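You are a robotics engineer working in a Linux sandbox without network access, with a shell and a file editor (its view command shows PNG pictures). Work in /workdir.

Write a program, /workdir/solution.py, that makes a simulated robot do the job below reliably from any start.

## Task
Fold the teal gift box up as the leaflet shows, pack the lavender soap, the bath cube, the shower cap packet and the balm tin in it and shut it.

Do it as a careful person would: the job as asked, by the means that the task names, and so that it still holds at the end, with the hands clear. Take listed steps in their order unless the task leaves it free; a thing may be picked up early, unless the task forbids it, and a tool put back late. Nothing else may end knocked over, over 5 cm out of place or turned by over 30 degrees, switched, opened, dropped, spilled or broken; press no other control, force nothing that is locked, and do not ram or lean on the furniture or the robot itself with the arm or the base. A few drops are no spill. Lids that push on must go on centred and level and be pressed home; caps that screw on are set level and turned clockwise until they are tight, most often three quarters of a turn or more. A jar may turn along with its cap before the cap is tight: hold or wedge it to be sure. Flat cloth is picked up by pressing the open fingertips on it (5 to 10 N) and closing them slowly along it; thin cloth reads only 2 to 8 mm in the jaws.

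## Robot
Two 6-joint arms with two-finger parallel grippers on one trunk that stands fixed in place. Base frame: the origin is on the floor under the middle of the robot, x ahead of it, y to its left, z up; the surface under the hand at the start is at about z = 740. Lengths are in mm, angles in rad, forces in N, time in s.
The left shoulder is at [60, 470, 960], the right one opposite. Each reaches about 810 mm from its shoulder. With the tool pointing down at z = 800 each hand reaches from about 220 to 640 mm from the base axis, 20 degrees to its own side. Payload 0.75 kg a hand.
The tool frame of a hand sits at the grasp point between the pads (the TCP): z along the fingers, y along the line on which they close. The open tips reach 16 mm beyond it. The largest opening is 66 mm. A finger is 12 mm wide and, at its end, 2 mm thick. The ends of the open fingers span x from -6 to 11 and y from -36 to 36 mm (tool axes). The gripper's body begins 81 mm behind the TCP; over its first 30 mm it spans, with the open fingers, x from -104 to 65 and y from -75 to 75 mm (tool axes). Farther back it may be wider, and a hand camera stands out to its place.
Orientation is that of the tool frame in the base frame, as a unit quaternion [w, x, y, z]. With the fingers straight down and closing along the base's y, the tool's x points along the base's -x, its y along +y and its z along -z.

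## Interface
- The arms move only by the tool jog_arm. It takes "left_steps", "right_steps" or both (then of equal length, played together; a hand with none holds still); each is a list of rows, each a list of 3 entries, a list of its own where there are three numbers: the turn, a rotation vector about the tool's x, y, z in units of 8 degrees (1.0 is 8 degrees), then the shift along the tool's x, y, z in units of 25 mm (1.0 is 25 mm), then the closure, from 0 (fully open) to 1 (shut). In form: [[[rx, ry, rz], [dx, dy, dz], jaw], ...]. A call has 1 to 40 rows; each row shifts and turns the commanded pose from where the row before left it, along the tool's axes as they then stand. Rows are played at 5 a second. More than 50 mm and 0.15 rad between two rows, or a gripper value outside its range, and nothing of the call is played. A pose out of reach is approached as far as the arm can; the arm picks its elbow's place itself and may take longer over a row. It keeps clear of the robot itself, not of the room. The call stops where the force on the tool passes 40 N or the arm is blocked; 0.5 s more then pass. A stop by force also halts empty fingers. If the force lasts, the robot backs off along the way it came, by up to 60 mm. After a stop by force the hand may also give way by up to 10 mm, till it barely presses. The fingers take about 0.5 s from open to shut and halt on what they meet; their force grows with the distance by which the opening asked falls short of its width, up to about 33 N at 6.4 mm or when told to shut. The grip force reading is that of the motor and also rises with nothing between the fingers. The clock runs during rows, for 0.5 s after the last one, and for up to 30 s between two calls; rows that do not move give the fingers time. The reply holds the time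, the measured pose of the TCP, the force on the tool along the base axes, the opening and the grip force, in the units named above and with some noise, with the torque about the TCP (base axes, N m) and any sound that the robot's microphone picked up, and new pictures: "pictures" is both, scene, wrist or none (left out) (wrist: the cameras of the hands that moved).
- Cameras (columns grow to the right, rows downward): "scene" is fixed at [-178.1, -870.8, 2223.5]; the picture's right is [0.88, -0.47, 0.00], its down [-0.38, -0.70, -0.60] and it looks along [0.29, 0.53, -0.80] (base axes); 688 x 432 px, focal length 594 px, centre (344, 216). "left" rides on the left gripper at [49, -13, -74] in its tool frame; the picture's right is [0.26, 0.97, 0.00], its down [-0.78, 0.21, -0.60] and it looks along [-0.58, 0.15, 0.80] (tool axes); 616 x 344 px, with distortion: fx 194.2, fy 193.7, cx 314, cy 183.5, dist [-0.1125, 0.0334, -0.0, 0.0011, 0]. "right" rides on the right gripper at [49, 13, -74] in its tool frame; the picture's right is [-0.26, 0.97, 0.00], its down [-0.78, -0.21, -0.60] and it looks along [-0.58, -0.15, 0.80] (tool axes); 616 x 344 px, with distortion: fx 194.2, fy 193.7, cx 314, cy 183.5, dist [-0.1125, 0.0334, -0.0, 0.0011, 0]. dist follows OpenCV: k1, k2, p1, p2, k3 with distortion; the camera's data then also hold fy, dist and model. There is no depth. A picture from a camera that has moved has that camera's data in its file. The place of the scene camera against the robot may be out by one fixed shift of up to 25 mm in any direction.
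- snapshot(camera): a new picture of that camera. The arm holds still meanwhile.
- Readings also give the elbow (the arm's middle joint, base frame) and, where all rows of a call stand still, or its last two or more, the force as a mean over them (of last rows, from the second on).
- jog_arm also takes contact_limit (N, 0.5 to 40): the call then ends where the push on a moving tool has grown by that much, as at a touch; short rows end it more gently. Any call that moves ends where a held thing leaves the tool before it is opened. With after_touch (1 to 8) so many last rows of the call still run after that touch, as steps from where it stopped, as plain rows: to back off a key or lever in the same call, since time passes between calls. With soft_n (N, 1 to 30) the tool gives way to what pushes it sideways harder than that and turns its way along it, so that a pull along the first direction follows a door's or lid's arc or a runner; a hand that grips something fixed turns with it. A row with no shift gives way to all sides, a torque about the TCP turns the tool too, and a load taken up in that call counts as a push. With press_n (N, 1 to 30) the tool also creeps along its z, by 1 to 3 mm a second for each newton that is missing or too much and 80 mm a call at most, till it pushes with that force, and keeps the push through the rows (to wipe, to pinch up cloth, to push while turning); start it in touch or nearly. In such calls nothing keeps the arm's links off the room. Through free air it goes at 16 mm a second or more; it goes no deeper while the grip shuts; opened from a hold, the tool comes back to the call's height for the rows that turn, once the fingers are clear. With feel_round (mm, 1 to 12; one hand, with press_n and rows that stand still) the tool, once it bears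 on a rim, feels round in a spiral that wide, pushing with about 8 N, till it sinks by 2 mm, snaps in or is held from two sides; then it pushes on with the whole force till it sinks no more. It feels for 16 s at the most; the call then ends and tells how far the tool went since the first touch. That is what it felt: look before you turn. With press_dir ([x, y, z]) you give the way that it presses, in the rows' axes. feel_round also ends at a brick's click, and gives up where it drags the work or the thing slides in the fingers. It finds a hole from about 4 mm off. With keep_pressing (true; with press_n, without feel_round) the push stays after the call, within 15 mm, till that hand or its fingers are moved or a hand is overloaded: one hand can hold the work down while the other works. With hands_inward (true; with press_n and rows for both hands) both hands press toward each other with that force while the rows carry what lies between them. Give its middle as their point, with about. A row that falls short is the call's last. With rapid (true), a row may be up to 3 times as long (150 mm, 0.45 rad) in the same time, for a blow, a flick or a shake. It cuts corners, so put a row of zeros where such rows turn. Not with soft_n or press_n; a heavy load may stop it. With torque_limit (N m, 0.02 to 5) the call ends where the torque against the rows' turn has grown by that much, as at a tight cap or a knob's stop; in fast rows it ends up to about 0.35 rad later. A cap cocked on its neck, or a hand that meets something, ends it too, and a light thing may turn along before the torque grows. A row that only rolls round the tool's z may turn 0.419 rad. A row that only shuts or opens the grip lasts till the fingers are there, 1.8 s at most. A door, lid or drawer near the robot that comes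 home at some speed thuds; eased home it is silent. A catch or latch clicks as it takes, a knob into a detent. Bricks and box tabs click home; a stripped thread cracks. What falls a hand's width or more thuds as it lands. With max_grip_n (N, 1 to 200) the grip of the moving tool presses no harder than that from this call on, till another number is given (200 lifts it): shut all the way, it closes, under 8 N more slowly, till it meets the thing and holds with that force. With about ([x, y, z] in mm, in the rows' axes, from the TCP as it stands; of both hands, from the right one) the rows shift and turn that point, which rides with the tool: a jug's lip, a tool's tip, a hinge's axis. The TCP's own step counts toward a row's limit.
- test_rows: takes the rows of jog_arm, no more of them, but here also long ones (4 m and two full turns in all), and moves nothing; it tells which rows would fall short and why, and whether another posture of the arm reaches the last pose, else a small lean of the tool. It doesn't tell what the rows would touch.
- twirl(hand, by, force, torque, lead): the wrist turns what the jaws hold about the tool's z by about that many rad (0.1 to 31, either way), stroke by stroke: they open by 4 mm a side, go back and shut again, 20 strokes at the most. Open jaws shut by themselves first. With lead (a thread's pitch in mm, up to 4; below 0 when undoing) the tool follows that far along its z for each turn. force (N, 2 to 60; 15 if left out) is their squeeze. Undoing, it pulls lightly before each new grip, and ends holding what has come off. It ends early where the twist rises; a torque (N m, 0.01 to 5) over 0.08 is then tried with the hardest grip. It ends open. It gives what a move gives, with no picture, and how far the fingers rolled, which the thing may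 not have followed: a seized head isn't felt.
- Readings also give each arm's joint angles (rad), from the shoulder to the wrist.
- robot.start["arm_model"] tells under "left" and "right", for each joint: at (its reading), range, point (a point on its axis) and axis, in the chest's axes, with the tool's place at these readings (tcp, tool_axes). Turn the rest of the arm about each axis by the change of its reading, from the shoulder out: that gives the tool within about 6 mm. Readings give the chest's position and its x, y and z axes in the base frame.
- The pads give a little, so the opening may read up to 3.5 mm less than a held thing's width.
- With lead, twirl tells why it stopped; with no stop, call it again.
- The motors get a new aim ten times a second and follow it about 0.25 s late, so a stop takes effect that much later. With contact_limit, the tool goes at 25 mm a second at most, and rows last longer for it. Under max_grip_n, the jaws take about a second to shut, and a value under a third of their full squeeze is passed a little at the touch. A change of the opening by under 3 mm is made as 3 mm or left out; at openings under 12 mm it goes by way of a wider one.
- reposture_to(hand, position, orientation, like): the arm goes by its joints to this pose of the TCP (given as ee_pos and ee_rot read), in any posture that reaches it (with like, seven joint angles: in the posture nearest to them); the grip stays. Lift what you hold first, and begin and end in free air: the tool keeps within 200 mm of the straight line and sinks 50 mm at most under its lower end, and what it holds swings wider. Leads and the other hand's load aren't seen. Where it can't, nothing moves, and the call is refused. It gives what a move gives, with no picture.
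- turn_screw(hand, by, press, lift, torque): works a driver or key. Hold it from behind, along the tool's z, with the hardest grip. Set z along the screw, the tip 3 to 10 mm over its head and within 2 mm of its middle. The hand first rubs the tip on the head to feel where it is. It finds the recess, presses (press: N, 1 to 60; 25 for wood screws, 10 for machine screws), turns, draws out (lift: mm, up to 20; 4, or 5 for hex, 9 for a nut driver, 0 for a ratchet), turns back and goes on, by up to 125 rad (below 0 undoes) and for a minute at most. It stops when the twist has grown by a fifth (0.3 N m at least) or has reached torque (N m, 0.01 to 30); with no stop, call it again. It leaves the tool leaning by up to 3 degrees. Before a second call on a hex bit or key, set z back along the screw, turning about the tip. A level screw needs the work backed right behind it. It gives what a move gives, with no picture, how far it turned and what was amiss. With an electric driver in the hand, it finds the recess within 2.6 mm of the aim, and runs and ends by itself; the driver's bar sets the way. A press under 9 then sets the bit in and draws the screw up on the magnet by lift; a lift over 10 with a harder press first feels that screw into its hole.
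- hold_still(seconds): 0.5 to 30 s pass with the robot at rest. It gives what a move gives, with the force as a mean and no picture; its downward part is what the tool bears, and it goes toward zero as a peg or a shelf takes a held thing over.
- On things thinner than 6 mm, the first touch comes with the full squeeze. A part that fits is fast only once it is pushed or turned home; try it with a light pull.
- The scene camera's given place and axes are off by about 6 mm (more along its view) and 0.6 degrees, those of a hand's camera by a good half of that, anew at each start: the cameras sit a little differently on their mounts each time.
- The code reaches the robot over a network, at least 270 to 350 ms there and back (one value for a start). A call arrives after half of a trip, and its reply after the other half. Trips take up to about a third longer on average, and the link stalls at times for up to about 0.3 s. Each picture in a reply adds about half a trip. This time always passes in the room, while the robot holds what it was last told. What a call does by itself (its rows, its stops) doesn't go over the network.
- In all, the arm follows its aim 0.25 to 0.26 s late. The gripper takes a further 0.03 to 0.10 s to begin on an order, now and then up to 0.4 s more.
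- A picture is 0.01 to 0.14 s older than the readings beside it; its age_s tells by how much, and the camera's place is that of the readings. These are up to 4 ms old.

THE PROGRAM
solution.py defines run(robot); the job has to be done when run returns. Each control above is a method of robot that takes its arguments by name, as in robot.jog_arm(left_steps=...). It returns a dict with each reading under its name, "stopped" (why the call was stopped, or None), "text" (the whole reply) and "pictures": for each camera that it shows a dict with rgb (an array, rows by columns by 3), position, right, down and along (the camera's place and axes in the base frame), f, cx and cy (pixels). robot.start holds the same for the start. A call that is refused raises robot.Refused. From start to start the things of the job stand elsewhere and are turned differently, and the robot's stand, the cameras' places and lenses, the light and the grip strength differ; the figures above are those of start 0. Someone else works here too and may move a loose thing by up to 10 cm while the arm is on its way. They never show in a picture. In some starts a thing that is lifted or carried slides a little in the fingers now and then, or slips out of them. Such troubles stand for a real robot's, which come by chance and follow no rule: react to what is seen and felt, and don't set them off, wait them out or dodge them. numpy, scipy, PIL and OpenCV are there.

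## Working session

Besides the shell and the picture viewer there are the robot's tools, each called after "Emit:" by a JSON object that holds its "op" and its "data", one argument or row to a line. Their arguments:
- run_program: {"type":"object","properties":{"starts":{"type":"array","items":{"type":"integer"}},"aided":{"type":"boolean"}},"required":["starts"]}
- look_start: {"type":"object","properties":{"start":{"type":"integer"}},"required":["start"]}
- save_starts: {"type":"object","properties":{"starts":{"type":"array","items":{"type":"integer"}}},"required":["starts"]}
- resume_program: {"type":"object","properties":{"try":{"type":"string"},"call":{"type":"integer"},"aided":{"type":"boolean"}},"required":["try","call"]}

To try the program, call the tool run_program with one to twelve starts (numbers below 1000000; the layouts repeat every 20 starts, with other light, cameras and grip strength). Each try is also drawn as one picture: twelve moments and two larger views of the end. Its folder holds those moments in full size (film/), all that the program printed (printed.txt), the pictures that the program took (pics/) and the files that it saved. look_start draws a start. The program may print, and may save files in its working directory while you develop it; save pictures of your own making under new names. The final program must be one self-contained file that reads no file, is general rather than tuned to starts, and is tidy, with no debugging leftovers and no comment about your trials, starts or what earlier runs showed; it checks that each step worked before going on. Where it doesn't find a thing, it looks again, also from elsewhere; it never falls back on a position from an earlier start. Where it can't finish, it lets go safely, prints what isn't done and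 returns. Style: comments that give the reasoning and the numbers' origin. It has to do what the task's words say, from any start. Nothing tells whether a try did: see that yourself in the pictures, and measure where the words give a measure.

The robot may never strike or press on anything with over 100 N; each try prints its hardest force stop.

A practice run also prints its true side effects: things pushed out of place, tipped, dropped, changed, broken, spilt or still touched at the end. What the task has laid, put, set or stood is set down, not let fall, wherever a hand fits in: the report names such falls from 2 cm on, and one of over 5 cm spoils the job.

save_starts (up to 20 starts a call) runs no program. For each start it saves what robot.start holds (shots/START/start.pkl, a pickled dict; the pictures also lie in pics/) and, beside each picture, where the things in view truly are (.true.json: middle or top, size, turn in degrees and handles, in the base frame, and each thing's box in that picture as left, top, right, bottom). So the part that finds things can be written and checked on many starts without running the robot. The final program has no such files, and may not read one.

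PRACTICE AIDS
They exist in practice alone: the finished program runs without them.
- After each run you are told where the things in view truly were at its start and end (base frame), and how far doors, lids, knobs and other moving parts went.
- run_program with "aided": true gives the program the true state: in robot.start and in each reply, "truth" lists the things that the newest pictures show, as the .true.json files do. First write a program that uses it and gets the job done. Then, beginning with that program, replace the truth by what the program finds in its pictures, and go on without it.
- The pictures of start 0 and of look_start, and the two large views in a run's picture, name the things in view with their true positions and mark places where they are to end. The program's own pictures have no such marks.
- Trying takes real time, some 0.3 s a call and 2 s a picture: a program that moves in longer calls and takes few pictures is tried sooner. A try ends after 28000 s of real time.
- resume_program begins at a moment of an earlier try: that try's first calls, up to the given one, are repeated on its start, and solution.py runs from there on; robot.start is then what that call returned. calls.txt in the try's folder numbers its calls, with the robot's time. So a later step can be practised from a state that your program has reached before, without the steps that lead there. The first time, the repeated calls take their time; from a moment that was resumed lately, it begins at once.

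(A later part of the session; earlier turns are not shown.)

```bash
cd /workdir; cat src/45_items.py src/50_calib.py src/60_eyes.py
```

```text
# --------------------------------------------------------------------------
# The things to pack.  Each has a colour of its own; sizes were measured.
# --------------------------------------------------------------------------
ITEMS = {   # length, width, height; hue and its spread (degrees); least saturation
    'lavender soap': ((62, 42, 22), 265, 30, 0.25),
    'bath cube': ((34, 34, 24), 24, 12, 0.45),
    'balm tin': ((40, 40, 20), 346, 26, 0.2),
    'shower cap packet': ((58, 40, 18), 217, 15, 0.35),
}
COMPASS = np.array([Rz(a)[:2, 0] for a in rad(np.arange(0, 360, 15))])


class Item:
    """`pose` is the middle of the underside, with x along the length."""

    def __init__(self, name, pose, size=None):
        self.name, self.pose = name, pose
        self.size = np.array(ITEMS[name][0] if size is None else size, float)
        square = self.size[0] == self.size[1]
        self.ways = 12 if square and 'tin' in name else 4 if square else 2       # turns that look alike
        ring = COMPASS if self.ways == 12 else np.array([(1, 1), (-1, 1), (-1, -1), (1, -1)])
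        self.corners = np.array([(x / 2, y / 2, z) for x, y in ring for z in (0, 1)]) * self.size
        self.block = np.c_[self.corners.min(0), self.corners.max(0)].reshape(1, 6)

    @property
    def place(self):
        return self.pose[:3, 3]

    def points(self):
        return apply(self.pose, self.corners)


def spot_item(view, name, ground):
    """The item as one picture shows it, and how ill its outline fits (mm).

    `ground` gives the height of what lies at a place."""
    size, hue, spread, saturation = ITEMS[name]
    h, s, v = cv2.split(view.hsv)
    mask = np.uint8((np.abs((h - hue + 180) % 360 - 180) < spread) & (s > saturation) & (s * v > 15))
    mask = cv2.medianBlur(mask, 3)
    # A white band across the label cuts the colour in two.
    count, labels = cv2.connectedComponents(cv2.dilate(mask, np.ones((3, 3) if view.name == 'scene' else (11, 11))))
    found = []
    for label in range(1, count):
        hull = cv2.convexHull(np.float32(np.argwhere((labels == label) & (mask > 0))[:, ::-1]))[:, 0]
        ray, eye = view.ray((hull.min(0) + hull.max(0)) / 2), view.pose[:3, 3]
        if len(hull) < 4 or ray[2] > -0.2:
            continue
        place = eye + ray * (TABLE_Z + size[2] / 2 - eye[2]) / ray[2]
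        item = Item(name, frame(None, (*place[:2], ground(place))))
        share = cv2.contourArea(hull) / cv2.contourArea(cv2.convexHull(np.float32(view.project(item.points())[0])))
        # The table reaches about so far; other furniture has things of these colours too.
        if 0.2 < share < 2 and 150 < place[0] < 820 and abs(place[1]) < 660:
            found.append(fit_item(view, item, hull))
    return min(found, key=lambda f: f[1], default=(None, np.inf))


def fit_item(view, item, hull):
    """Match how far the outline reaches in each direction of the picture, lying flat or on a long side."""
    extent = hull @ COMPASS.T
    beyond = hull[extent.argmax(0)] + 4 * COMPASS
    clear = view.sample(view.dark, beyond, 1.0) < 0.5      # neither the robot nor the picture's border cuts it off
    pixel = np.linalg.norm(item.place - view.pose[:3, 3]) / view.f[0]
    length, width, height = item.size
    fits = []
    for size, handicap in (((length, width, height), 0), ((length, height, width), 1)):
        shape = Item(item.name, None, size)

        def placed(x):
            return item.pose @ frame(Rz(x[2] / 30), (x[0], x[1], 0))

        def errors(x):
            miss = (view.project(apply(placed(x), shape.corners))[0] @ COMPASS.T).max(0) - extent.max(0) - x[3]
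            return np.r_[np.where(clear, miss, np.minimum(miss, 0) + miss / 10) * pixel, x[3] * 2 * pixel]

        for yaw in np.arange(0, 2 * np.pi / shape.ways, np.pi / 4):
            fit = least_squares(errors, [0, 0, yaw * 30, 0], loss='soft_l1', max_nfev=15)
            misfit = np.abs(fit.fun).mean() + handicap + 4 * (1 - clear.mean()) ** 2
            fits.append((Item(item.name, placed(fit.x), size), misfit))
    return min(fits, key=lambda f: f[1])

# --------------------------------------------------------------------------
# Calibration.  The flat blank is a large target of known shape, so a few
# pictures of it give each arm's joint offsets and each camera's true mount.
# --------------------------------------------------------------------------
def rest_pose(hand):
    """Up and to the arm's own side, out of the other arm's way."""
    side = np.sign(SHOULDER[hand][1])
    return frame(Rz(-side * rad(35)) @ DOWN, (290, side * 330, 960))


def calibration_poses(hand, target, count):
    """Poses above the table that show `target` and tell most about the twelve unknowns of an arm."""
    side = np.sign(SHOULDER[hand][1])
    rng = np.random.default_rng(0)
    options = []
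    while len(options) < 150:
        p = np.array([rng.uniform(310, 470), side * rng.uniform(-20, 260), rng.uniform(840, 900)])
        fingers = unit(target + np.r_[rng.uniform(-90, 90, 2), 0] - p)
        spin = rng.uniform(-np.pi, np.pi)
        T = frame(tool_axes(fingers, (np.cos(spin), np.sin(spin), 0)), p)
        q = ik(hand, T, USUAL_WRIST)
        if fingers[2] < -0.68 and in_range(q, 0.2) and q[4] > 0.35 and abs(q[3]) < 1.3 and abs(q[5]) < 2:
            J = np.array([untwist(inv(T) @ fk(hand, q + d)) for d in np.eye(6) / 1000]).T
            options.append((q[5], T, np.hstack([J, np.eye(6)]) / np.array([2, 2, 2, 0.5, 0.5, 0.5])[:, None]))
    known = np.diag(1 / np.r_[[60.0] * 6, [6.0] * 3, [4.0] * 3] ** 2)
    chosen = []
    for _ in range(count):
        best = max(range(len(options)), key=lambda i: np.linalg.slogdet(known + options[i][2].T @ options[i][2])[1])
        chosen.append(options.pop(best))
        known = known + chosen[-1][2].T @ chosen[-1][2]
    return [T for _, T, _ in sorted(chosen, key=lambda c: c[0])]


def solve_calibration(shots, blank):
    """Offsets and mounts of both arms and the blank's pose, from (hand, joints, mount, camera in box frame, weight)."""
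    # Spreads as stated for the robot: some degrees a joint; about 0.3 degrees and 4 mm a mount.
    spread = np.r_[np.tile(np.r_[[60.0] * 6, [5.0] * 3, [4.0] * 3], 2), 100, 50, 50]

    def unpack(x):
        pose = on_table(blank[0, 3] + x[25], blank[1, 3] + x[26], yaw_of(blank) + x[24] / 1000)
        return {h: (x[12 * i:12 * i + 6] / 1000, twist(x[12 * i + 6:12 * i + 12])) for i, h in enumerate(HANDS)}, pose

    def errors(x):
        arms, pose = unpack(x)
        return [root @ untwist(inv(pose @ seen) @ fk(h, q + arms[h][0]) @ mount @ arms[h][1])
                for h, q, mount, seen, root in shots]

    fit = least_squares(lambda x: np.concatenate(errors(x) + [x / spread]), np.zeros(27), x_scale=spread,
                        loss='soft_l1', f_scale=2)
    return (*unpack(fit.x), np.array([np.linalg.norm(e) for e in errors(fit.x)]))


def weight_root(hessian):
    """Whitening for a camera pose: the picture's own doubt (1 px) plus that of the readings (1.5 mrad, 0.4 mm)."""
    cov = np.linalg.inv(hessian + 1e-6 * np.eye(6)) + np.diag([1.5, 1.5, 1.5, 0.4, 0.4, 0.4]) ** 2
    return np.linalg.cholesky(np.linalg.inv(cov)).T



# --------------------------------------------------------------------------
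# Getting about and looking
# --------------------------------------------------------------------------
UP = np.array([0, 0, 1.0])
TRAVEL_Z = TABLE_Z + 95     # fingertips pass over standing walls at this height
LEAFLET_X = 600             # the leaflet stands behind the work, from about here on


def leaning(lean, toward):
    """Fingers down, with the wrist leaning `lean` degrees toward the side that the camera is on."""
    return tool_axes(-UP * np.cos(rad(lean)) - np.asarray(toward) * np.sin(rad(lean)), toward)


def joint_room(arm, poses):
    """Least distance (rad) of the joints from their limits along a course.

    The shoulder counts fourfold: near full reach it needs little angle for much way."""
    q, room = USUAL_WRIST, np.inf
    for T in poses:
        q = arm.joints(T, q)
        if q is None:
            return -np.inf
        room = min(room, (q - Q_LOW).min(), ((Q_HIGH - q) * (1, 4, 1, 1, 1, 1)).min())
    return room


class Station(Rig):
    """The robot together with what it knows about its cameras and the things on the table."""

    def __init__(self, robot):
        super().__init__(robot)
        self.scene_pose, self.box, self.items = None, None, {}
        self.mounts = {h: inv(fk(h, self.arms[h].q)) @ View(h, self.picture(h)).given for h in HANDS}

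    def other(self, arm):
        return self.arms[HANDS[arm.name == 'left']]

    # -- moving in free air ---------------------------------------------------
    def obstacles(self, but=None):
        points = [apply(item.pose, block_points(item.block)) for name, item in self.items.items() if name != but]
        return np.vstack(points + [carried(self.box.frames(), RIM_PANEL, RIM_POINT)])

    def ground(self, place):
        """Height of the table, or of the card that lies on it, at a place."""
        hits = panel_hits(self.box.frames(), np.r_[place[:2], TABLE_Z + 300], -UP[None])[0]
        return min(TABLE_Z + 300 + CARD / 2 - hits[np.isfinite(hits)], default=TABLE_Z)

    def room(self, arm, T, opening, obstacles):
        """Gap between a hand at T and whatever is nearest to it."""
        if joint_room(arm, [T]) < 0.01:
            return -np.inf
        other = self.other(arm)
        return min(clearance(T, opening, obstacles), gap_between_hands(T, opening, other.goal, other.opening),
                   gap_to_forearm(T, other.name, other.goal), gap_to_forearm(other.goal, arm.name, T))

    def drawn_back(self, T):
        """The pose at travel height from which the hand comes down to T: back along its lean, away from the other hand."""
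        slant = np.clip(T[1, 2] / min(T[2, 2], -0.01), -0.7, 0.7)
        return shifted(T, np.array([0, slant, 1]) * max(0, TRAVEL_Z - apply(T, TIP)[2]))

    def rise(self, path):
        if path.end[2].any():
            path.to(push=0, rows=2).by(UP * 6, rows=2)
        return path.to(self.drawn_back(path.end[0]), speed=100)

    def route(self, arm, T, opening):
        """Up, across at a height that clears everything, and down to T.  Returns the path and the least gap on the way across."""
        obstacles, best, most = self.obstacles(), None, -np.inf
        for extra in (0, 35, 70, 110):
            path = self.rise(Path(arm)).by(UP * extra, 120)
            first, above = len(path.steps), shifted(self.drawn_back(T), UP * extra)
            if joint_room(arm, [path.end[0]]) < 0 or joint_room(arm, [above]) < 0:
                break
            path.swing(above, opening)
            room = min(self.room(arm, pose, width, obstacles) for pose, width, _ in path.steps[first:])
            if room > most + 1:
                best, most = path.to(self.drawn_back(T), 120).to(T, 90), room
            if room > 12:
                break
        return best, most

    def go_over(self, arm, T, opening):
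        if not arm.aim_known:
            self.play(self.rise(Path(arm)))
            self.regain_aim(arm)
        path, _ = self.route(arm, T, opening)
        if path is None:
            raise Failed('the %s hand cannot reach %s' % (arm.name, T[:3, 3].round()))
        self.play(path, learn=True)

    def park(self, *arms):
        for arm in arms:
            if apart(arm.goal, rest_pose(arm.name))[0] > 5:
                self.go_over(arm, rest_pose(arm.name), OPEN)

    # -- pictures ---------------------------------------------------------------
    def picture(self, camera):
        return self.robot.snapshot(camera=camera)['pictures'][camera]

    def look(self, *cameras):
        """New pictures, with the cameras where they truly are."""
        views = [View(name, self.picture(name)) for name in cameras]
        for view in views:
            if view.name != 'scene':
                arm = self.arms[view.name]
                view.q = ik(arm.name, view.given @ inv(self.mounts[arm.name]), arm.q)
                view.pose = fk(arm.name, view.q + arm.offset) @ self.mounts[arm.name] @ arm.mount
            elif self.scene_pose is not None:
                view.pose = self.scene_pose
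        return views

    def calibrate(self):
        """Find the blank and, on it, the errors of the arms and cameras.  Tells whether all pictures agree."""
        arms = self.arms.values()
        for arm in arms:
            self.regain_aim(arm)
        self.play(*[Path(arm).swing(rest_pose(arm.name), OPEN) for arm in arms])
        blank, shots = find_blank(self.look('scene', *HANDS)), []
        for arm in arms:
            for T in calibration_poses(arm.name, apply(blank, (0, 60, 0)), 7):
                self.play(Path(arm).swing(T), learn=True)
                view, = self.look(arm.name)
                start = blank if any(s[0] == arm.name for s in shots) else find_blank([view])
                seen, hessian, count = locate_camera(view, Box(start), (35, 25, 15, 8, 4, 3))
                if count > 60:
                    shots.append((arm.name, view.q, self.mounts[arm.name], inv(start) @ seen, weight_root(hessian)))
                    found, blank, misfit = solve_calibration(shots, blank)
                    for each in arms:
                        each.offset, each.mount = found[each.name]
                        each.goal = each.pose
            self.play(Path(arm).swing(rest_pose(arm.name)), learn=True)
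        self.box = Box(blank)
        self.scene_pose = locate_camera(*self.look('scene'), self.box, (20, 12, 6, 3, 3))[0]
        return all(sum(s[0] == hand and m < 6 for s, m in zip(shots, misfit)) >= 5 for hand in HANDS) if shots else False

    def about(self, name, doubt):
        angle = self.box.angles[name]
        return angle - doubt, angle, angle + doubt

    def vantage(self, arm, view, what, used):
        """A new pose for the hand, with the way there free, from which its camera tells most about a crease or the place."""
        panel = 'floor' if what in PLACE else what
        middle = apply(self.box.frames()[panel], np.r_[PANELS[panel][3].mean(0), 0])
        boxes = [self.box] if what in PLACE else [self.box.but({what: a}) for a in self.about(what, 6)]
        mount, obstacles, options = self.mounts[arm.name] @ arm.mount, self.obstacles(), []
        for lean, distance, toward in product((8, 35), (180, 240), COMPASS[::3]):
            R = leaning(lean, np.r_[toward, 0])
            sight = R @ unit(TIP + (18, 0, 0) - mount[:3, 3])       # just over the fingertips
            T = frame(R, middle - sight * distance - R @ mount[:3, 3])
            if joint_room(arm, [T]) > 0.4 and all(apart(T, U)[0] > 50 for U in used) and self.room(arm, T, OPEN, obstacles) > 25 \
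                    and apply(T, block_points(gripper_blocks(OPEN)))[:, 0].max() < LEAFLET_X:
                options.append((min(telling(view, box, what, T @ mount) for box in boxes), T))
        options.sort(key=lambda option: -option[0])
        return next((T for merit, T in options[:5] if merit > 0.5 and self.route(arm, T, OPEN)[1] > 8), None)

    def see(self, arm, loose=None):
        """Bring the model of the box up to date; `loose` is as for track_box.

        While the pictures leave something unconfirmed, the hand looks again from where that shows best."""
        loose, guess = loose or {}, self.box
        needs = {name: 2.0 for name, (low, _, high) in loose.items() if high - low > 20} | dict.fromkeys(PLACE, 5.0)
        views, used = self.look('scene', arm.name), [arm.goal]
        for looks_left in (3, 2, 1, 0):
            self.box = track_box(views, guess, loose)
            met = {what: sum(telling(view, self.box, what) for view in views[1:]) / need for what, need in needs.items()}
            poses = (self.vantage(arm, views[-1], what, used) for what in sorted(met, key=met.get) if looks_left and met[what] < 1)
            T = next((T for T in poses if T is not None), None)
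            if T is None:
                return views
            self.go_over(arm, T, OPEN)
            views, used = views + self.look(arm.name), used + [T]

    def search(self):
        """Pictures of the table: from where the cameras are, then from more and more other places."""
        yield from self.look('scene', *HANDS)
        for x, y, lean in ((380, 380, 28), (330, 420, 3), (400, 130, 10), (480, 250, 25)):
            for arm in self.arms.values():
                self.go_over(arm, frame(leaning(lean, (-1, 0, 0)), (x, y * arm.side, 940)), OPEN)
                yield from self.look(arm.name)
                if y < 200:
                    self.park(arm)

    def find(self, *names):
        missing = list(names)
        for view in self.search() if missing else ():
            for name in missing[:]:
                item, misfit = spot_item(view, name, self.ground)
                if misfit < 3.5:
                    self.items[name] = item
                    missing.remove(name)
            if not missing:
                return
        if missing:
            raise Failed('the %s is nowhere to be seen' % missing[0])
```

```bash
cd /workdir; cat src/70_fold.py
```

```text
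# --------------------------------------------------------------------------
# Ways to work the card.  It springs back, so a panel that is to stand square
# has to be folded far over and held there.
# --------------------------------------------------------------------------
KEPT, DWELL = 0.59, 12.0    # share of a fold that this card keeps, once it has been held for so many seconds
PRESS = 20.0                # N on the tip that holds the card; it must not slide under a pinch of half that
LEVEL = -deg(CARD / OPEN)   # roll of a hand with one tip on the card and one on the table
WIDTHS = {'side': 52, 'flap': 44.4, 'top': 56}      # from the crease to the free edge


def pinched_at(tips, fingers, camera_side):
    """The pose, in the flat blank's frame, of a hand that has the card between its tips."""
    R = tool_axes(fingers, camera_side)
    return frame(R, np.r_[tips, CARD / 2] - R @ TIP)


class Crease:
    """A crease that lies on the table, and the poses of a hand that works across it at `place` along it."""

    def __init__(self, box, name, arm, place, lean):
        _, point, axis, _ = PANELS[name]
        self.width = WIDTHS[name.rstrip('+-')]
        along = np.abs(axis)
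        R = box.pose[:3, :3]
        self.hinge = apply(box.pose, point * (1 - along) + along * place)
        self.axis, self.out = R @ axis, R @ np.cross(UP, axis)
        self.axes = leaning(lean, self.axis * np.sign(self.axis @ (SHOULDER[arm.name] - self.hinge)))

    def radial(self, angle):
        return self.out * np.cos(rad(angle)) + UP * np.sin(rad(angle))

    def foot(self, inset):
        """The place on the card, `inset` behind the crease, where the inner fingertip stands."""
        return self.hinge - self.out * inset + UP * CARD / 2

    def pinch(self, inset, roll, width):
        """The hand rolled the way the panel folds; its 2 mm thick tip then stands on its outer corner."""
        return tips_at(rotm(self.axis * rad(roll)) @ self.axes, self.foot(inset) + UP * 1.8 * np.sin(rad(roll)),
                       self.out, width)

    def pushing(self, angle, gap=0.0):
        """The open hand upright, its outer finger 13 mm over the panel's edge and `gap` off it."""
        tip = self.hinge + self.radial(angle) * self.width - self.radial(max(angle, 90)) * 13
        tip += self.radial(max(angle, 90) - 90) * (CARD / 2 + gap)
        tip[2] = max(tip[2], TABLE_Z + 3)
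        return tips_at(self.axes, tip, -self.out, OPEN)

    def across(self, T):
        return T[:3, 1] * np.sign(T[:3, 1] @ self.out)

    def roll_of(self, T):
        return deg(np.arcsin(self.across(T)[2]))


class Folder(Station):
    def take_sides(self):
        """One hand works the box's front and the other its lid, whichever way round the blank lies."""
        lid_left = self.box.pose[1, 1] > 0
        self.front, self.back = (self.arms[h] for h in (HANDS[::-1] if lid_left else HANDS))
        self.near = -1 if lid_left else 1       # sign of the box's x on the robot's side

    def named(self, part, near):
        return part + ('+' if (self.near > 0) == near else '-')

    @property
    def backward(self):
        return self.box.pose[:3, 1]

    def pinch_move(self, path, force):
        """A panel that flips over feels to the robot like a thing lost from the grip; that is no reason to stop."""
        try:
            self.play(path, max_grip_n=force)
        except Stopped:
            if 'left the tool' not in (self.reply['stopped'] or ''):
                raise

    # -- holding and sliding the blank ------------------------------------------
    def press_on(self, arm, T, opening, press):
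        self.go_over(arm, shifted(T, UP * 6), opening)
        self.play(Path(arm).to(T, rows=2).to(push=-UP * press, rows=3))

    def hold(self, arm, x, y, lean=40, press=14.0, opening=OPEN):
        """Both fingertips on the card at (x, y) of the box; the hand leans to its own side."""
        R = leaning(lean, self.backward * (1 if arm is self.back else -1))
        self.press_on(arm, tips_at(R, apply(self.box.pose, (x, y, CARD))), opening, press)

    def hold_floor(self, arm):
        """In the tray, with the gripper's long rail along it and the wrist clear of the rising lid."""
        self.press_on(arm, self.at_end(-1, -5, CARD, 72, 0), 0, 14)

    def hold_wall(self, arm):
        """Grip the finished front wall near the robot's end, leaning out of the lid's way."""
        T = self.box.pose @ tips_at(leaning(42, (self.near, 0, 0)), (54 * self.near, -77, 37))
        self.go_over(arm, shifted(T, UP * 35), 30)
        self.play(Path(arm).to(T).to(opening=0, rows=5).to(push=-UP * 5, rows=2), max_grip_n=12)

    def drag(self, goal):
        """Slide the blank under both hands.  They are told of the table's friction, about 0.4 of their push."""
        self.park(self.front, self.back)
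        self.hold(self.front, 0, -40 if self.box.angles['ear_f+'] < 20 else -120, 25, press=7)
        self.hold(self.back, 0, 170, 25, press=7)
        start, paths = self.box.pose, [Path(self.front), Path(self.back)]
        n = int(max(apart(start, goal)[0], 200 * apart(start, goal)[1]) / 8) + 2
        for path in paths:
            for u in np.arange(1, n + 1) / n:
                T = blend(start, goal, u) @ inv(start) @ path.arm.goal
                path.to(T, push=7 * (0.4 * unit(T[:3, 3] - path.end[0][:3, 3]) - UP), rows=1)
            self.rise(path.to(push=-7 * UP, rows=1))
        self.play(*paths)
        self.box = self.box.but(pose=goal)

    def bring(self, x, y, within=12):
        """The box square to the robot, `y` toward the hand that works its front: both hands reach little past the middle."""
        goal = on_table(x, y * self.front.side, np.pi if self.near > 0 else 0)
        for _ in range(5):
            distance, angle = apart(self.box.pose, goal)
            if distance < within and angle < rad(within / 3):
                return
            self.drag(goal)
            self.see(self.front)
        raise Failed('the blank would not slide')

    # -- creases that lie on the table --------------------------------------------
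    def lift_from_flat(self, arm, c, bias):
        """Pinch between the panel's edge and a tip pressed on the card behind the crease, and roll the hand.

        The 2 mm edge is only met if both tips stand firm, so the roll is set by its reading first."""
        inset, roll = OPEN - 5 - c.width, LEVEL - 0.5
        self.go_over(arm, shifted(c.pinch(inset, roll, OPEN), UP * 6), OPEN)
        self.settle(arm)
        self.play(Path(arm).to(c.pinch(inset, roll, OPEN), rows=2).to(push=-PRESS * UP, rows=3))
        for _ in range(2):
            miss = LEVEL + bias - c.roll_of(arm.pose)
            if abs(miss) > 0.3:
                roll = np.clip(roll + 1.3 * miss, LEVEL - 3, LEVEL + 3)
                self.play(Path(arm).to(c.pinch(inset, roll, OPEN), rows=1))
        span = inset + c.width
        self.pinch_move(Path(arm).to(c.pinch(inset, roll, span), opening=span - 8, rows=3), 7)
        if arm.width > span - 6:
            span = arm.width
            path = Path(arm).to(c.pinch(inset, 9, span), 50, span - 10, push=-PRESS * UP, at=c.foot(inset))
            self.pinch_move(path.to(c.pinch(inset, 36, span - 4), 100, span - 16), 7)
        # Open with the inner tip in its place, and lift the fingers off before the hand rolls back.
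        T = shifted(arm.goal, c.across(arm.goal) * (OPEN - arm.width) / 2)
        path = Path(arm).to(T, opening=OPEN, rows=int((OPEN - arm.width) / 15) + 2).to(push=0, rows=2)
        path.by(UP * 5, rows=1).by(UP * 22 - c.out * 8, speed=100)
        self.play(path.to(shifted(c.pinch(25, 0, OPEN), UP * (TRAVEL_Z - TABLE_Z)), speed=150), max_grip_n=200)

    def sweep(self, arm, c, angle, peak):
        """Carry a panel whose edge is off the table on to `peak`, with one finger that follows the edge's arc."""
        self.go_over(arm, c.pushing(angle, 9), OPEN)
        path = Path(arm)
        for a in np.linspace(angle, peak, int((peak - angle) / 9) + 2):
            # The crease resists with about 2 N at the edge, and the soft arm has to be told so.
            path.to(c.pushing(a), push=c.radial(max(a, 90) + 90) * (1 + a / 90), speed=45)
        self.play(path)
        self.wait(DWELL)
        path = Path(arm)
        for a in np.linspace(peak, 100, 5):
            path.to(c.pushing(a, 1), push=0, speed=80)
        self.play(self.rise(path.to(c.pushing(90, 20), speed=80)))

    # -- panels that stand clear of the table ---------------------------------------
    def course(self, panel, grasp, *states):
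        """Poses of a hand that has `grasp` on a panel while the creases go from state to state."""
        poses, last = [], {**self.box.angles, **states[0]}
        for state in states:
            new = {**last, **state}
            for u in np.linspace(0, 1, int(sum(abs(new[n] - last[n]) for n in new) / 8) + 2)[1:]:
                poses.append(self.box.but({n: last[n] + (new[n] - last[n]) * u for n in new}).frames()[panel] @ grasp)
            last = new
        return poses

    def bend(self, arm, name, grasp, peak, rest, opening=44, run_in=35):
        """Take a panel by its faces, turn the hand till the creases are at `peak`, and let go where they come to `rest`."""
        there = self.course(name, grasp, {}, peak)
        self.go_over(arm, shifted(there[0], -there[0][:3, 2] * run_in), opening)
        self.play(Path(arm).to(there[0]).to(opening=0, rows=3), max_grip_n=200)
        self.play(Path(arm).through(there, 140))
        self.wait(DWELL)
        path = Path(arm).through(self.course(name, grasp, peak, rest), 140).to(opening=34, rows=3)
        self.play(path.by(-path.end[0][:3, 2] * 50, speed=80))

    def twist_ear(self, arm, name, peak):
        """The hand leans so that its wrist is on the crease's axis and need not travel."""
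        s, end = (1 if name[-1] == '+' else -1), (1 if name[4] == 'b' else -1)
        grasps = [pinched_at((s * 131, end * 112), (-s, end * 0.15, 0), (0, flip, 0)) for flip in (1, -1)]
        grasp = max(grasps, key=lambda g: joint_room(arm, self.course(name, g, {}, {name: peak})))
        self.bend(arm, name, grasp, {name: peak}, {name: KEPT * peak}, opening=34)

    def squeeze(self, arm, name):
        """One finger lies behind the lid; the other carries a half-folded wing over and presses it flat."""
        _, point, axis, _ = PANELS[name]
        hinge, out = np.array([point[0], 245, point[2]]), np.cross(UP, axis)
        lid, R = self.box.frames()['lid'], tool_axes((-0.1 * out[0], -1, 0), out)

        def at(angle, gap=0.0):
            """The upper finger meets the wing 35 mm from its crease."""
            high, slack = 35 * np.sin(rad(angle)) + 1, np.interp(angle, (90, 140), (12, 2))
            tips = hinge + out * (35 * np.cos(rad(angle)) + 2 + gap) + UP * (high - slack) / 2
            return lid @ frame(R, tips - R @ TIP), high + slack

        angle = self.box.angles[name]
        T, width = at(angle, 20)
        self.go_over(arm, shifted(T, -T[:3, 2] * 40), width)
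        path = Path(arm).to(T)
        for a in np.linspace(angle, 145, 12):
            T, width = at(a)
            path.to(T, 40, width, push=-lid[:3, :3] @ out * 3 * np.clip((a - angle) / 50, 0, 1))
        self.pinch_move(path, 200)
        self.pinch_move(Path(arm).to(at(180)[0], opening=0, push=0, rows=4), 200)
        self.wait(DWELL)
        path = Path(arm)
        for a in np.linspace(160, 90, 6):
            T, width = at(a)
            path.to(T, 40, width, push=0)
        self.play(path.to(at(90, 12)[0]).by(-T[:3, 2] * 110, 90))       # out beyond the flap's end

    # -- the end walls ----------------------------------------------------------------
    def at_end(self, end, y, z, slope, width, x=0.0, slant=0.0):
        """The hand from the front (end -1) or the back (1), `slope` degrees down, its lower fingertip at (y, z) of the box."""
        R = tool_axes((slant, -end * np.cos(rad(slope)), -np.sin(rad(slope))), (self.near, 0, 0))
        return self.box.pose @ tips_at(R, (x, y, z), (0, -end, 1), width)

    def raise_wall(self, arm, last, peak, dwell):
        """Slip a finger under the raised edge of the `last` panel and carry all up to the floor's crease along."""
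        end = 1 if last == 'flap' else -1
        _, y, z = apply(inv(self.box.pose) @ self.box.frames()[last], (0, end * np.abs(PANELS[last][3][:, 1]).max(), 0))
        radius, angle = np.hypot(abs(y) - 79.5, z), deg(np.arctan2(z, abs(y) - 79.5))

        def at(a, r):
            return self.at_end(end, end * (79.5 + r * np.cos(rad(a))), r * np.sin(rad(a)), 40, OPEN)

        self.go_over(arm, self.at_end(end, y + end * 10, max(z - 22, 3), 40, OPEN), OPEN)
        path = Path(arm).to(self.at_end(end, y - end * 13, max(z - 18, 3), 40, OPEN), speed=40)
        for a in np.linspace(angle + 2, peak, 16):
            # The crease resists with about 140 N mm.
            push = self.box.pose[:3, :3] @ (0, -end * np.sin(rad(a)), np.cos(rad(a))) * 140 / radius
            path.to(at(a, radius - np.interp(a, (0, 40, 90), (15, 20, 22))), push=push, speed=60)
        self.play(path)
        self.wait(dwell)
        path = Path(arm).to(push=0, rows=1).through([at(a, radius - 22) for a in np.linspace(peak, 30, 6)], 80)
        self.play(path.to(at(30, radius + 25), speed=80))

    def nutcracker(self, front, top, inner):
        """Pose and opening with the upper tip on the inner wall's outside and the lower one on the front wall's.

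        The free edge must stay beyond the upper tip: on the pad it would stick."""
        frames = Box(np.eye(4), {'front': front, 'top': top, 'inner': inner}).frames()
        upper = apply(frames['inner'], (0, -172, 0))
        slope = max(front + (top + inner) / 2 - 90, 30)
        closing = np.array([0, np.sin(rad(slope)), np.cos(rad(slope))])
        normal = frames['front'][:3, 2]
        width = (upper - apply(frames['front'], (0, -100, 0))) @ normal / (closing @ normal)
        width = np.interp(front, (45, 58), (46, width))
        return self.at_end(-1, *(upper - closing * width)[1:], slope, width, -66 * self.near, 0.21 * self.near), width

    def roll_front(self, arm):
        """Push the front wall upright with the lower finger and roll the inner wall over with the upper one.

        The inner wall stays high until the front stands, or it would drag the ears in."""
        state = np.minimum([self.box.angles[n] for n in ('front', 'top', 'inner')], (50, 6, 86))
        T, width = self.nutcracker(*state)
        self.go_over(arm, shifted(T, -self.backward * 25), width)
        path = Path(arm).to(T)
        for goal in ((58, 6, 86), (72, 6, 80), (91, 6, 74), (90, 8, 105), (89, 15, 135), (89, 55, 125)):
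            for now in np.linspace(state, goal, 6)[1:]:
                T, width = self.nutcracker(*now)
                path.to(T, 50, width - 1)
            state = goal
            if goal[0] > 80:
                self.pinch_move(path, 15)
                path = Path(arm)
        self.pinch_move(Path(arm).to(opening=0, rows=3), 200)

    def press_tabs(self, clamp, arm):
        """The narrow top only folds flat, and drives the tabs home, under the level side of a finger.  Tells if they clicked."""
        self.play(self.rise(Path(arm)))
        wall = apply(inv(self.box.pose) @ clamp.pose, TIP)[1]
        at = apply(self.box.pose, (42 * self.near, wall + 1, 55.5))

        def lying(lean):
            R = self.box.pose[:3, :3] @ tool_axes((0, -np.sin(rad(lean)), -np.cos(rad(lean))), (0.14 * self.near, 0, -1))
            return frame(R, at - R @ (11.5, 0, 0))

        T, self.heard = lying(78), ''
        self.play(Path(arm).swing(shifted(T, self.backward * 60 + UP * 75), 10)
                  .to(shifted(T, self.backward * 10 + UP * 45), 90).to(shifted(T, UP * 10)), learn=True)
        self.play(Path(arm).to(T, push=-UP * 8, at=at, rows=2))
        self.pinch_move(Path(clamp).wait(2), 6)
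        for lean, force in ((78, 16), (78, 22), (81, 24), (84, 26)):
            if 'click' not in self.heard:
                self.play(Path(arm).to(lying(lean), push=-UP * force, at=at, rows=3))
        self.play(Path(clamp).to(opening=24 if 'click' in self.heard else 60, rows=2), max_grip_n=200)
        self.play(self.rise(Path(clamp)))
        self.play(Path(arm).to(push=0, rows=4).by(UP * 40).by(self.backward * 60 + UP * 35, 90))
        return 'click' in self.heard

    # -- the lid --------------------------------------------------------------------------
    def behind_lid(self, back, lid):
        """Pose with the shut fingers' tips on the lid's outside: near its end while it is low, then halfway down."""
        total = back + lid
        along = np.interp(total, (45, 110), (272, 220))
        R = leaning(np.interp(total, (10, 60, 140), (54, 75, 65)), self.backward)
        return tips_at(R, apply(self.box.but({'back': back, 'lid': lid}).frames()['lid'], (0, along, 0)))

    def push_lid(self, arm, peak):
        """The back wall comes up till the ears stop it; only then does the lid's own crease fold."""
        back, lid = max(self.box.angles['back'] - 9, 4), self.box.angles['lid']
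        self.go_over(arm, shifted(self.behind_lid(back, lid), self.backward * 40), 0)
        path = Path(arm).through([self.behind_lid(b, lid) for b in np.linspace(back, 90, 12)], 70)
        self.play(path.through([self.behind_lid(90, a) for a in np.linspace(lid, peak, 8)], 50))

    def at_corner(self, lid, flap):
        """Pose and opening with the upper tip on the lid and the lower one on the flap, till that one has to leave the wall room."""
        def on(panel, y, lid):
            return apply(Box(np.eye(4), {'back': 90, 'lid': lid, 'flap': flap}).frames()[panel], (0, y, 0))[1:]

        upper, lower = on('lid', 262, lid), on('flap', 310, min(lid, 76))
        lower += (np.array([-79, 55]) - lower) * np.clip((lid - 76) / 14, 0, 1)
        width = np.linalg.norm(upper - lower)
        return self.at_end(-1, *lower, deg(np.arctan2(*(upper - lower))), width), width

    def tuck_in(self, arm, stop):
        """One hand takes the lid's corner and bends the flap in as it goes down; the other backs the box up.

        The flap's edge only passes inside the front wall from 99 degrees on."""
        lid, flap = np.clip(self.box.angles['lid'] + 6, 40, 58), min(self.box.angles['flap'], 90)
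        T, width = self.at_corner(lid, flap - 5)
        self.go_over(arm, shifted(T, UP * 45 - self.backward * 50), width)
        self.play(Path(arm).to(shifted(T, UP * 40)).to(T, 30))
        behind = tips_at(leaning(45, self.backward), apply(self.box.pose, (0, 82, 38)))
        self.play(Path(stop).by(self.backward * 95).to(shifted(behind, self.backward * 25)).to(behind, 30))
        path = Path(arm)
        for a, f in ((60, flap + 10), (68, 110), (76, 110), (83, 110), (90, 110)):
            T, width = self.at_corner(a, f)
            path.to(T, 25, width, push=-UP)
        self.pinch_move(path, 200)
        self.play(Path(arm).to(push=-UP * 8, rows=3))
        self.wait(DWELL)
        self.play(self.rise(Path(arm)), self.rise(Path(stop)))
```

```bash
cd /workdir; cat src/75_pack.py src/80_main.py src/90_run.py
```

```text
# --------------------------------------------------------------------------
# Picking and placing
# --------------------------------------------------------------------------
GRIP = 18.0     # N: ample for a few dozen grams, and no harm to a packet


class Packer(Folder):
    def plan_move(self, item, goals):
        """The hand on the item's side, a grasp across its width with as little lean as will reach, and one of the goals.

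        Returns the hand, the grasp in the item's frame, and the item's poses before and after."""
        obstacles, gap = self.obstacles(but=item.name), item.size[1] + 10
        for arm in sorted(self.arms.values(), key=lambda a: -a.side * item.place[1]):
            for lean in rad((0, 12, 22, 32, 42)):
                options = []
                for turn, camera, goal in product(np.arange(item.ways) * 2 * np.pi / item.ways, (1, -1), goals):
                    start = item.pose @ frame(Rz(turn))
                    grasp = tips_at(tool_axes((np.sin(lean), 0, -np.cos(lean)), (camera, 0, 0)), (0, 0, 4))
                    course = [shifted(blend(start, goal, u), UP * 70 * (0 < u < 1)) @ grasp for u in np.linspace(0, 1, 8)]
                    if joint_room(arm, course) > 0.1:
                        room = min(clearance(T @ grasp, gap, obstacles) for T in (start, goal))
                        cost = apart(arm.goal, start @ grasp)[1] + apart(start, goal)[1] / 2 - min(room, 8) / 3
                        if room > -2:
                            options.append((cost, arm, grasp, start, goal))
                if options:
                    return min(options, key=lambda option: option[0])[1:]
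        raise Failed('the %s lies where no hand can take it' % item.name)

    def hover(self, name, goals):
        """Go over the item until it is seen to be still there: someone may have moved it meanwhile."""
        for _ in range(6):
            if name not in self.items:
                self.find(name)
            item = self.items.pop(name)
            arm, grasp, start, _ = self.plan_move(item, goals)
            self.park(self.other(arm))
            T = start @ grasp
            self.go_over(arm, shifted(T, -T[:3, 2] * 85), OPEN)
            seen, misfit = spot_item(*self.look(arm.name), name, self.ground)
            if misfit < 6:
                self.items[name] = seen
                again, grasp, start, goal = self.plan_move(seen, goals)
                distance, angle = apart(T, start @ grasp)
                if again is arm and misfit < 2.5 and distance < 20 and angle < 0.6:
                    return arm, seen, grasp, start, goal
        raise Failed('the %s would not show clearly' % name)

    def low_course(self, arm, item, grasp, start, goal):
        """Poses of the hand that carry the item only as high as what it has to pass."""
        obstacles, poses, lifts = self.obstacles(but=item.name), [], []
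        for u in np.linspace(0, 1, int(max(apart(start, goal)[0], 100 * apart(start, goal)[1]) / 14) + 2):
            poses.append(blend(start, goal, u))
            for lift in np.arange(15, 170, 5) + max(self.ground(poses[-1][:3, 3]) - poses[-1][2, 3], 0):
                T = shifted(poses[-1], UP * lift)
                if min(gap_to_blocks(apply(inv(T), obstacles), item.block), clearance(T @ grasp, item.size[1], obstacles)) > 13:
                    break
            lifts.append(lift)
        # No dips on the way, and up well ahead of an obstacle, since the arm trails its command.
        lifts = np.minimum(np.maximum.accumulate(lifts), np.maximum.accumulate(lifts[::-1])[::-1])
        return [shifted(T, UP * lifts[max(k - 2, 0):k + 3].max()) @ grasp for k, T in enumerate(poses)]

    def move_item(self, name, goals):
        """Set the item down at one of the goals, and see where it then lies."""
        arm, item, grasp, start, goal = self.hover(name, goals)
        width, T = item.size[1], start @ grasp
        obstacles = self.obstacles(but=name)
        opening = max([w for w in (width + 22, width + 15) if clearance(T, w, obstacles) > 3] + [width + 10])
        self.play(Path(arm).to(shifted(T, -T[:3, 2] * 65), opening=opening).to(shifted(T, -T[:3, 2] * 30)), learn=True)
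        self.settle(arm)
        self.play(Path(arm).to(T, 40).to(opening=0, rows=6), max_grip_n=GRIP)
        del self.items[name]
        try:
            if abs(arm.width + 1.5 - width) < 5:
                self.play(Path(arm).through(self.low_course(arm, item, grasp, start, goal), 80))
                self.settle(arm, within=2)
                self.play(Path(arm).to(shifted(goal, UP * 10) @ grasp, 50).to(shifted(goal, -UP) @ grasp, 20))
        except Failed:
            if arm.width > 12:      # still held: down with it where it is
                self.play(Path(arm).by(UP * (self.ground(arm.pose[:3, 3]) + 5 - apply(arm.pose, TIP)[2]), 30, opening=0))
            raise
        finally:
            path = Path(arm).to(opening=min(max(arm.width, width) + 12, OPEN), rows=1).wait(2)
            self.play(path.by(-path.end[0][:3, 2] * 85, 70), max_grip_n=200)
        seen, misfit = spot_item(self.see(arm)[1], name, self.ground)
        if misfit < 3.5:
            self.items[name] = seen


# --------------------------------------------------------------------------
# The job.  Each stage does one thing toward its end and looks at the outcome;
# it is called until it finds that nothing is left to do.
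# --------------------------------------------------------------------------
FRONT_PLACE, BACK_PLACE = (395, 55), (385, -15)     # where each hand reaches its end of the blank


class Job(Packer):
    def __init__(self, robot):
        super().__init__(robot)
        self.extra = dict.fromkeys(CREASES, 0.0)    # by how much farther a crease has to go than foreseen
        self.pinches = 0
        self.latched = self.shaken = False

    def get_ready(self):
        if self.calibrate():
            self.take_sides()
            return True

    def in_the_way(self, item):
        """On the blank, where it will lie, in the lane of the hands at its ends, or at the limit of reach."""
        x, y = item.place[0], item.place[1] * self.front.side
        reach = min(np.linalg.norm((item.place - S)[:2]) for S in SHOULDER.values())
        return self.ground(item.place) > TABLE_Z or (-410 < y < 315 and x < 615) or (-465 < y < 415 and 300 < x < 490) \
            or reach > 585

    def clear_table(self):
        self.find(*[name for name in ITEMS if name not in self.items])
        crowding = [item for item in self.items.values() if self.in_the_way(item)]
        if not crowding:
            return True
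        item = max(crowding, key=lambda i: abs(i.place[1]))
        others = [other.place for other in self.items.values() if other is not item]
        spots = [np.array([x, y * np.sign(item.place[1]), TABLE_Z]) for x, y in ((540, 450), (410, 510), (310, 510), (520, 555))]
        free = [p for p in spots if all(np.linalg.norm(p - other) > 85 for other in others)]
        spot = min(free or spots, key=lambda p: np.linalg.norm(p - item.place))
        self.move_item(item.name, [frame(Rz(yaw), spot) for yaw in (0, np.pi)])

    def start_crease(self, arm, name, place=0, lean=0):
        """Whether the pinch catches hangs on a fraction of a degree of roll, so each attempt has another."""
        moved = 'inner' if name == 'top' else name
        bias = (0.2, 0.6, -0.2)[self.pinches % 3] + max(self.box.angles[moved], 0) / 3
        self.lift_from_flat(arm, Crease(self.box, name, arm, place, lean), bias)
        self.see(arm, {moved: (0, 12, 40)})
        self.pinches = self.pinches + 1 if self.box.angles[moved] < 12 else 0

    def side_up(self, near):
        """Under 86 degrees a side's ears would stand proud of the front wall."""
        name, arm, lean = self.named('side', near), self.front, 0 if near else 8
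        angle = self.box.angles[name]
        if angle > 86.5:
            return True
        if angle < 12:
            self.bring(415 if near else 385, 48, within=12)
            self.park(self.back)
            return self.start_crease(arm, name, -55, lean)
        if angle > 70:
            self.extra[name] += (89.5 - angle) / KEPT
        self.hold(self.back, (-40 if near else 45) * self.near, 62)
        self.sweep(arm, Crease(self.box, name, arm, -55, lean), angle, min(92 / KEPT + self.extra[name], 172))
        # So far over, the ears meet the end walls and bend back a little.
        self.see(arm, {name: (angle - 5, 89, 104), 'ear_f' + name[-1]: (-45, -12, 3), 'ear_b' + name[-1]: (-45, -12, 3)})

    def ear_in(self, part, near):
        """The front ears have to fit between the two front walls; the back ones must let the back wall stand."""
        name, rest = self.named(part, near), 87 if part == 'ear_f' else 93
        angle = self.box.angles[name]
        if angle > rest - 4:
            return True
        if angle > 60:
            self.extra[name] += (rest - angle) / KEPT
        arm, holder, y = (self.front, self.back, 115) if part == 'ear_f' else (self.back, self.front, -115)
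        self.bring(*((395, 50) if part == 'ear_f' else BACK_PLACE), within=15)
        if np.linalg.norm(apply(inv(self.box.pose) @ holder.goal, TIP) - (0, y, CARD)) > 15:
            self.park(arm)
            self.hold(holder, 0, y)
        self.twist_ear(arm, name, min(rest / KEPT + self.extra[name], 172))
        self.see(arm, {name: (angle - 10, rest, 108), 'side' + name[-1]: self.about('side' + name[-1], 6)})

    def front_up(self):
        arm, angles = self.front, self.box.angles
        if angles['front'] > 25:
            return True
        self.bring(390, 62)
        if self.back.goal[2, 3] > TABLE_Z + 30:
            self.park(arm)
            self.hold(self.back, 0, 55, opening=16)
        if angles['inner'] + 2 * angles['front'] < 9:
            return self.start_crease(arm, 'top')
        self.raise_wall(arm, 'inner', 88, 1)
        self.see(arm, {'front': (0, 42, 60), 'inner': (0, 12, 40)})

    def inner_wall_in(self):
        """The inner wall is bent first: pushing on an unbroken crease would only lay the front wall over."""
        arm = self.front
        if self.latched:
            return True
        if self.box.angles['inner'] < 45:
            self.park(self.back)
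            self.bend(arm, 'inner', pinched_at((0, -168), (-0.3 * self.near, 1, 0), (self.near, 0, 0)),
                      {'front': 20, 'top': 20, 'inner': 105}, {'front': 38, 'top': 8, 'inner': 58})
            self.see(arm, {'inner': (5, 66, 95), 'front': (10, 35, 55)})
            return False
        self.park(arm)
        self.hold(self.back, 0, 55, opening=16)
        self.roll_front(arm)
        if self.press_tabs(arm, self.back):
            self.box = self.box.but({'top': 87, 'inner': 93, **{self.named('ear_f', near): 90 for near in (False, True)}})
            self.see(arm, {'front': (45, 89, 92)})
            self.latched = self.box.angles['front'] > 82
        else:
            self.see(arm, {'front': (30, 55, 92), 'top': (0, 35, 88), 'inner': (50, 80, 110)})

    def steady(self):
        """The front hand keeps the box in its place while the other works on the lid."""
        if self.front.goal[2, 3] > TABLE_Z + 30:
            self.park(self.back, self.front)
            self.hold_floor(self.front)

    def back_up(self):
        """Under the lid's weight the back wall sinks to about 38 degrees; the shut lid will hold it upright."""
        arm, angles = self.back, self.box.angles
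        if angles['back'] > 24:
            return True
        self.steady()
        if angles['flap'] + 5 * angles['back'] < 12:
            return self.start_crease(arm, 'flap')
        self.raise_wall(arm, 'flap', 102, DWELL)
        self.see(arm, {'back': (0, 37, 60), 'lid': (-4, 2, 12), 'flap': (0, 20, 45)})

    def see_wing(self, name, likely):
        wing = (self.box.angles[name] - 10, likely, likely + 15)
        self.see(self.back, {name: wing, 'back': self.about('back', 10), 'lid': self.about('lid', 5), 'flap': (-5, 10, 35)})

    def wing_in(self, near):
        """Past 95 degrees a wing goes down inside its side by itself."""
        name = self.named('wing', near)
        s, angle = 1 if name[-1] == '+' else -1, self.box.angles[name]
        if angle > 96:
            return True
        if not self.back_up():
            return False
        self.steady()
        if angle < 45:
            grasp = pinched_at((s * 124, 245), (-s * 0.1, -1, 0), (self.near, 0, 0))
            self.bend(self.back, name, grasp, {name: 112}, {name: 66}, run_in=110)
            self.see_wing(name, 66)
        else:
            self.squeeze(self.back, name)
            self.see_wing(name, 103)

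    def bend_flap(self, peak, rest):
        self.steady()
        self.bend(self.back, 'flap', pinched_at((-25 * self.near, 308), (-0.3 * self.near, -1, 0), (self.near, 0, 0)), peak, rest)

    def flap_in(self):
        """The hand can turn 146 degrees, so the lid is lowered for it.  What spring the flap keeps will hold the lid shut."""
        if self.box.angles['flap'] > 70:
            return True
        self.bend_flap({'back': 10, 'lid': 0, 'flap': 136}, {'back': 25, 'lid': 0, 'flap': 80})
        self.see(self.back, {'flap': (0, 80, 95), 'back': (0, 17, 40), 'lid': self.about('lid', 5)})

    def slot(self, item):
        """Two columns, a short item in front of a long one in each, clear of the flap's way, the ears and the wings.

        The box stands nearer to the front hand, so what comes from that side goes in the far column."""
        far = item.place[1] * self.front.side > 0
        y = 60 - item.size[0] / 2 if item.size[0] > 50 else -50 + item.size[0] / 2
        slots = [self.box.pose @ frame(None, (x * self.near, y, CARD)) for x in ((-36, 36) if far else (36, -36))]
        others = [other.pose for other in self.items.values() if other is not item]
        return next((T for T in slots if all(apart(T, other)[0] > 40 for other in others)), slots[0])

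    def is_packed(self, item):
        x, y, _ = apply(inv(self.box.pose), item.points()).T
        return np.abs(x).max() < 78 and -60 < y.min() and y.max() < 72

    def pack(self):
        self.find(*[name for name in ITEMS if name not in self.items])
        left = [name for name in ITEMS if not self.is_packed(self.items[name])]
        if not left:
            return True
        self.move_item(left[0], [self.slot(self.items[left[0]]) @ frame(Rz(yaw)) for yaw in (np.pi / 2, -np.pi / 2)])

    def shut_lid(self):
        angles = self.box.angles
        if angles['back'] + angles['lid'] > 175:
            return True
        self.park(self.back, self.front)
        self.hold_wall(self.front)
        self.push_lid(self.back, 52)
        self.box = self.box.but({'back': 90, 'lid': 48})
        path = Path(self.front).to(push=0, rows=2).to(opening=24, rows=2)
        self.play(path.by(-path.end[0][:3, 2] * 70).by(UP * 10 - self.backward * 80), max_grip_n=200)     # out under the flap
        self.see(self.front, {'lid': (20, 48, 70), 'back': (80, 90, 92), 'flap': self.about('flap', 25)})
        self.tuck_in(self.front, self.back)
        self.box = self.box.but({'back': 88, 'lid': 92, 'flap': 88})
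        self.park(self.front, self.back)
        self.wait(DWELL)
        self.see(self.front, {'lid': (20, 91, 96), 'back': (35, 88, 91), 'flap': (0, 88, 100)})

    def stages(self):
        """What each stage is for, the stage, and the creases that it moves; the folds are in the leaflet's order."""
        yield 'the blank is not found', self.get_ready, []
        yield 'the table is not cleared for folding', self.clear_table, []
        both = (False, True)
        for near in both:
            yield 'the sides are not up', partial(self.side_up, near), [self.named('side', near)]
        for part, near in product(('ear_f', 'ear_b'), both):
            yield 'the ears are not in', partial(self.ear_in, part, near), [self.named(part, near)]
        yield 'the front wall is not up', self.front_up, ['front', 'inner']
        yield 'the inner wall is not locked', self.inner_wall_in, ['front', 'inner']
        yield 'the back wall is not up', self.back_up, ['back', 'flap']
        for near in both:
            yield 'the wings are not in', partial(self.wing_in, near), [self.named('wing', near), 'back']
        yield 'the flap is not in', self.flap_in, ['flap', 'back']
        yield 'not everything is packed', self.pack, []
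        yield 'the lid is not shut', self.shut_lid, ['lid', 'back']

    def let_go(self):
        """Open what grips, draw both hands off and park them."""
        for arm in self.arms.values():
            gripping = arm.width > arm.opening + 0.5 or not arm.aim_known
            path = Path(arm).to(push=0, opening=max(arm.width, 45) if gripping else None, rows=3)
            for move in (lambda: self.play(path.by(-path.end[0][:3, 2] * 30), max_grip_n=200), lambda: self.park(arm)):
                with suppress(Failed, self.robot.Refused):
                    move()

    def finish(self, stage, creases):
        """Call a stage until it is done; after a mishap, start afresh from what the cameras show."""
        mishaps = 0
        for _ in range(16):
            try:
                if mishaps and self.box and self.shaken:
                    self.see(self.back if {'back', 'flap'} & set(creases) else self.front,
                             {n: (-15, self.box.angles[n], 105) for n in creases})
                self.shaken = False
                if stage():
                    return True
            except (Failed, self.robot.Refused) as mishap:
                print('Trying again:', mishap)
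                mishaps, self.shaken = mishaps + 1, True
                if mishaps > 5:
                    break
                if self.box:
                    self.let_go()
        return False


def run(robot):
    job = Job(robot)
    for lack, stage, creases in job.stages():
        if not job.finish(stage, creases):
            print('Not done: %s, nor is what comes after it.' % lack)
            if job.box:
                job.let_go()
            return
    job.park(job.front, job.back)
    print('The box is folded, packed and shut.')
```

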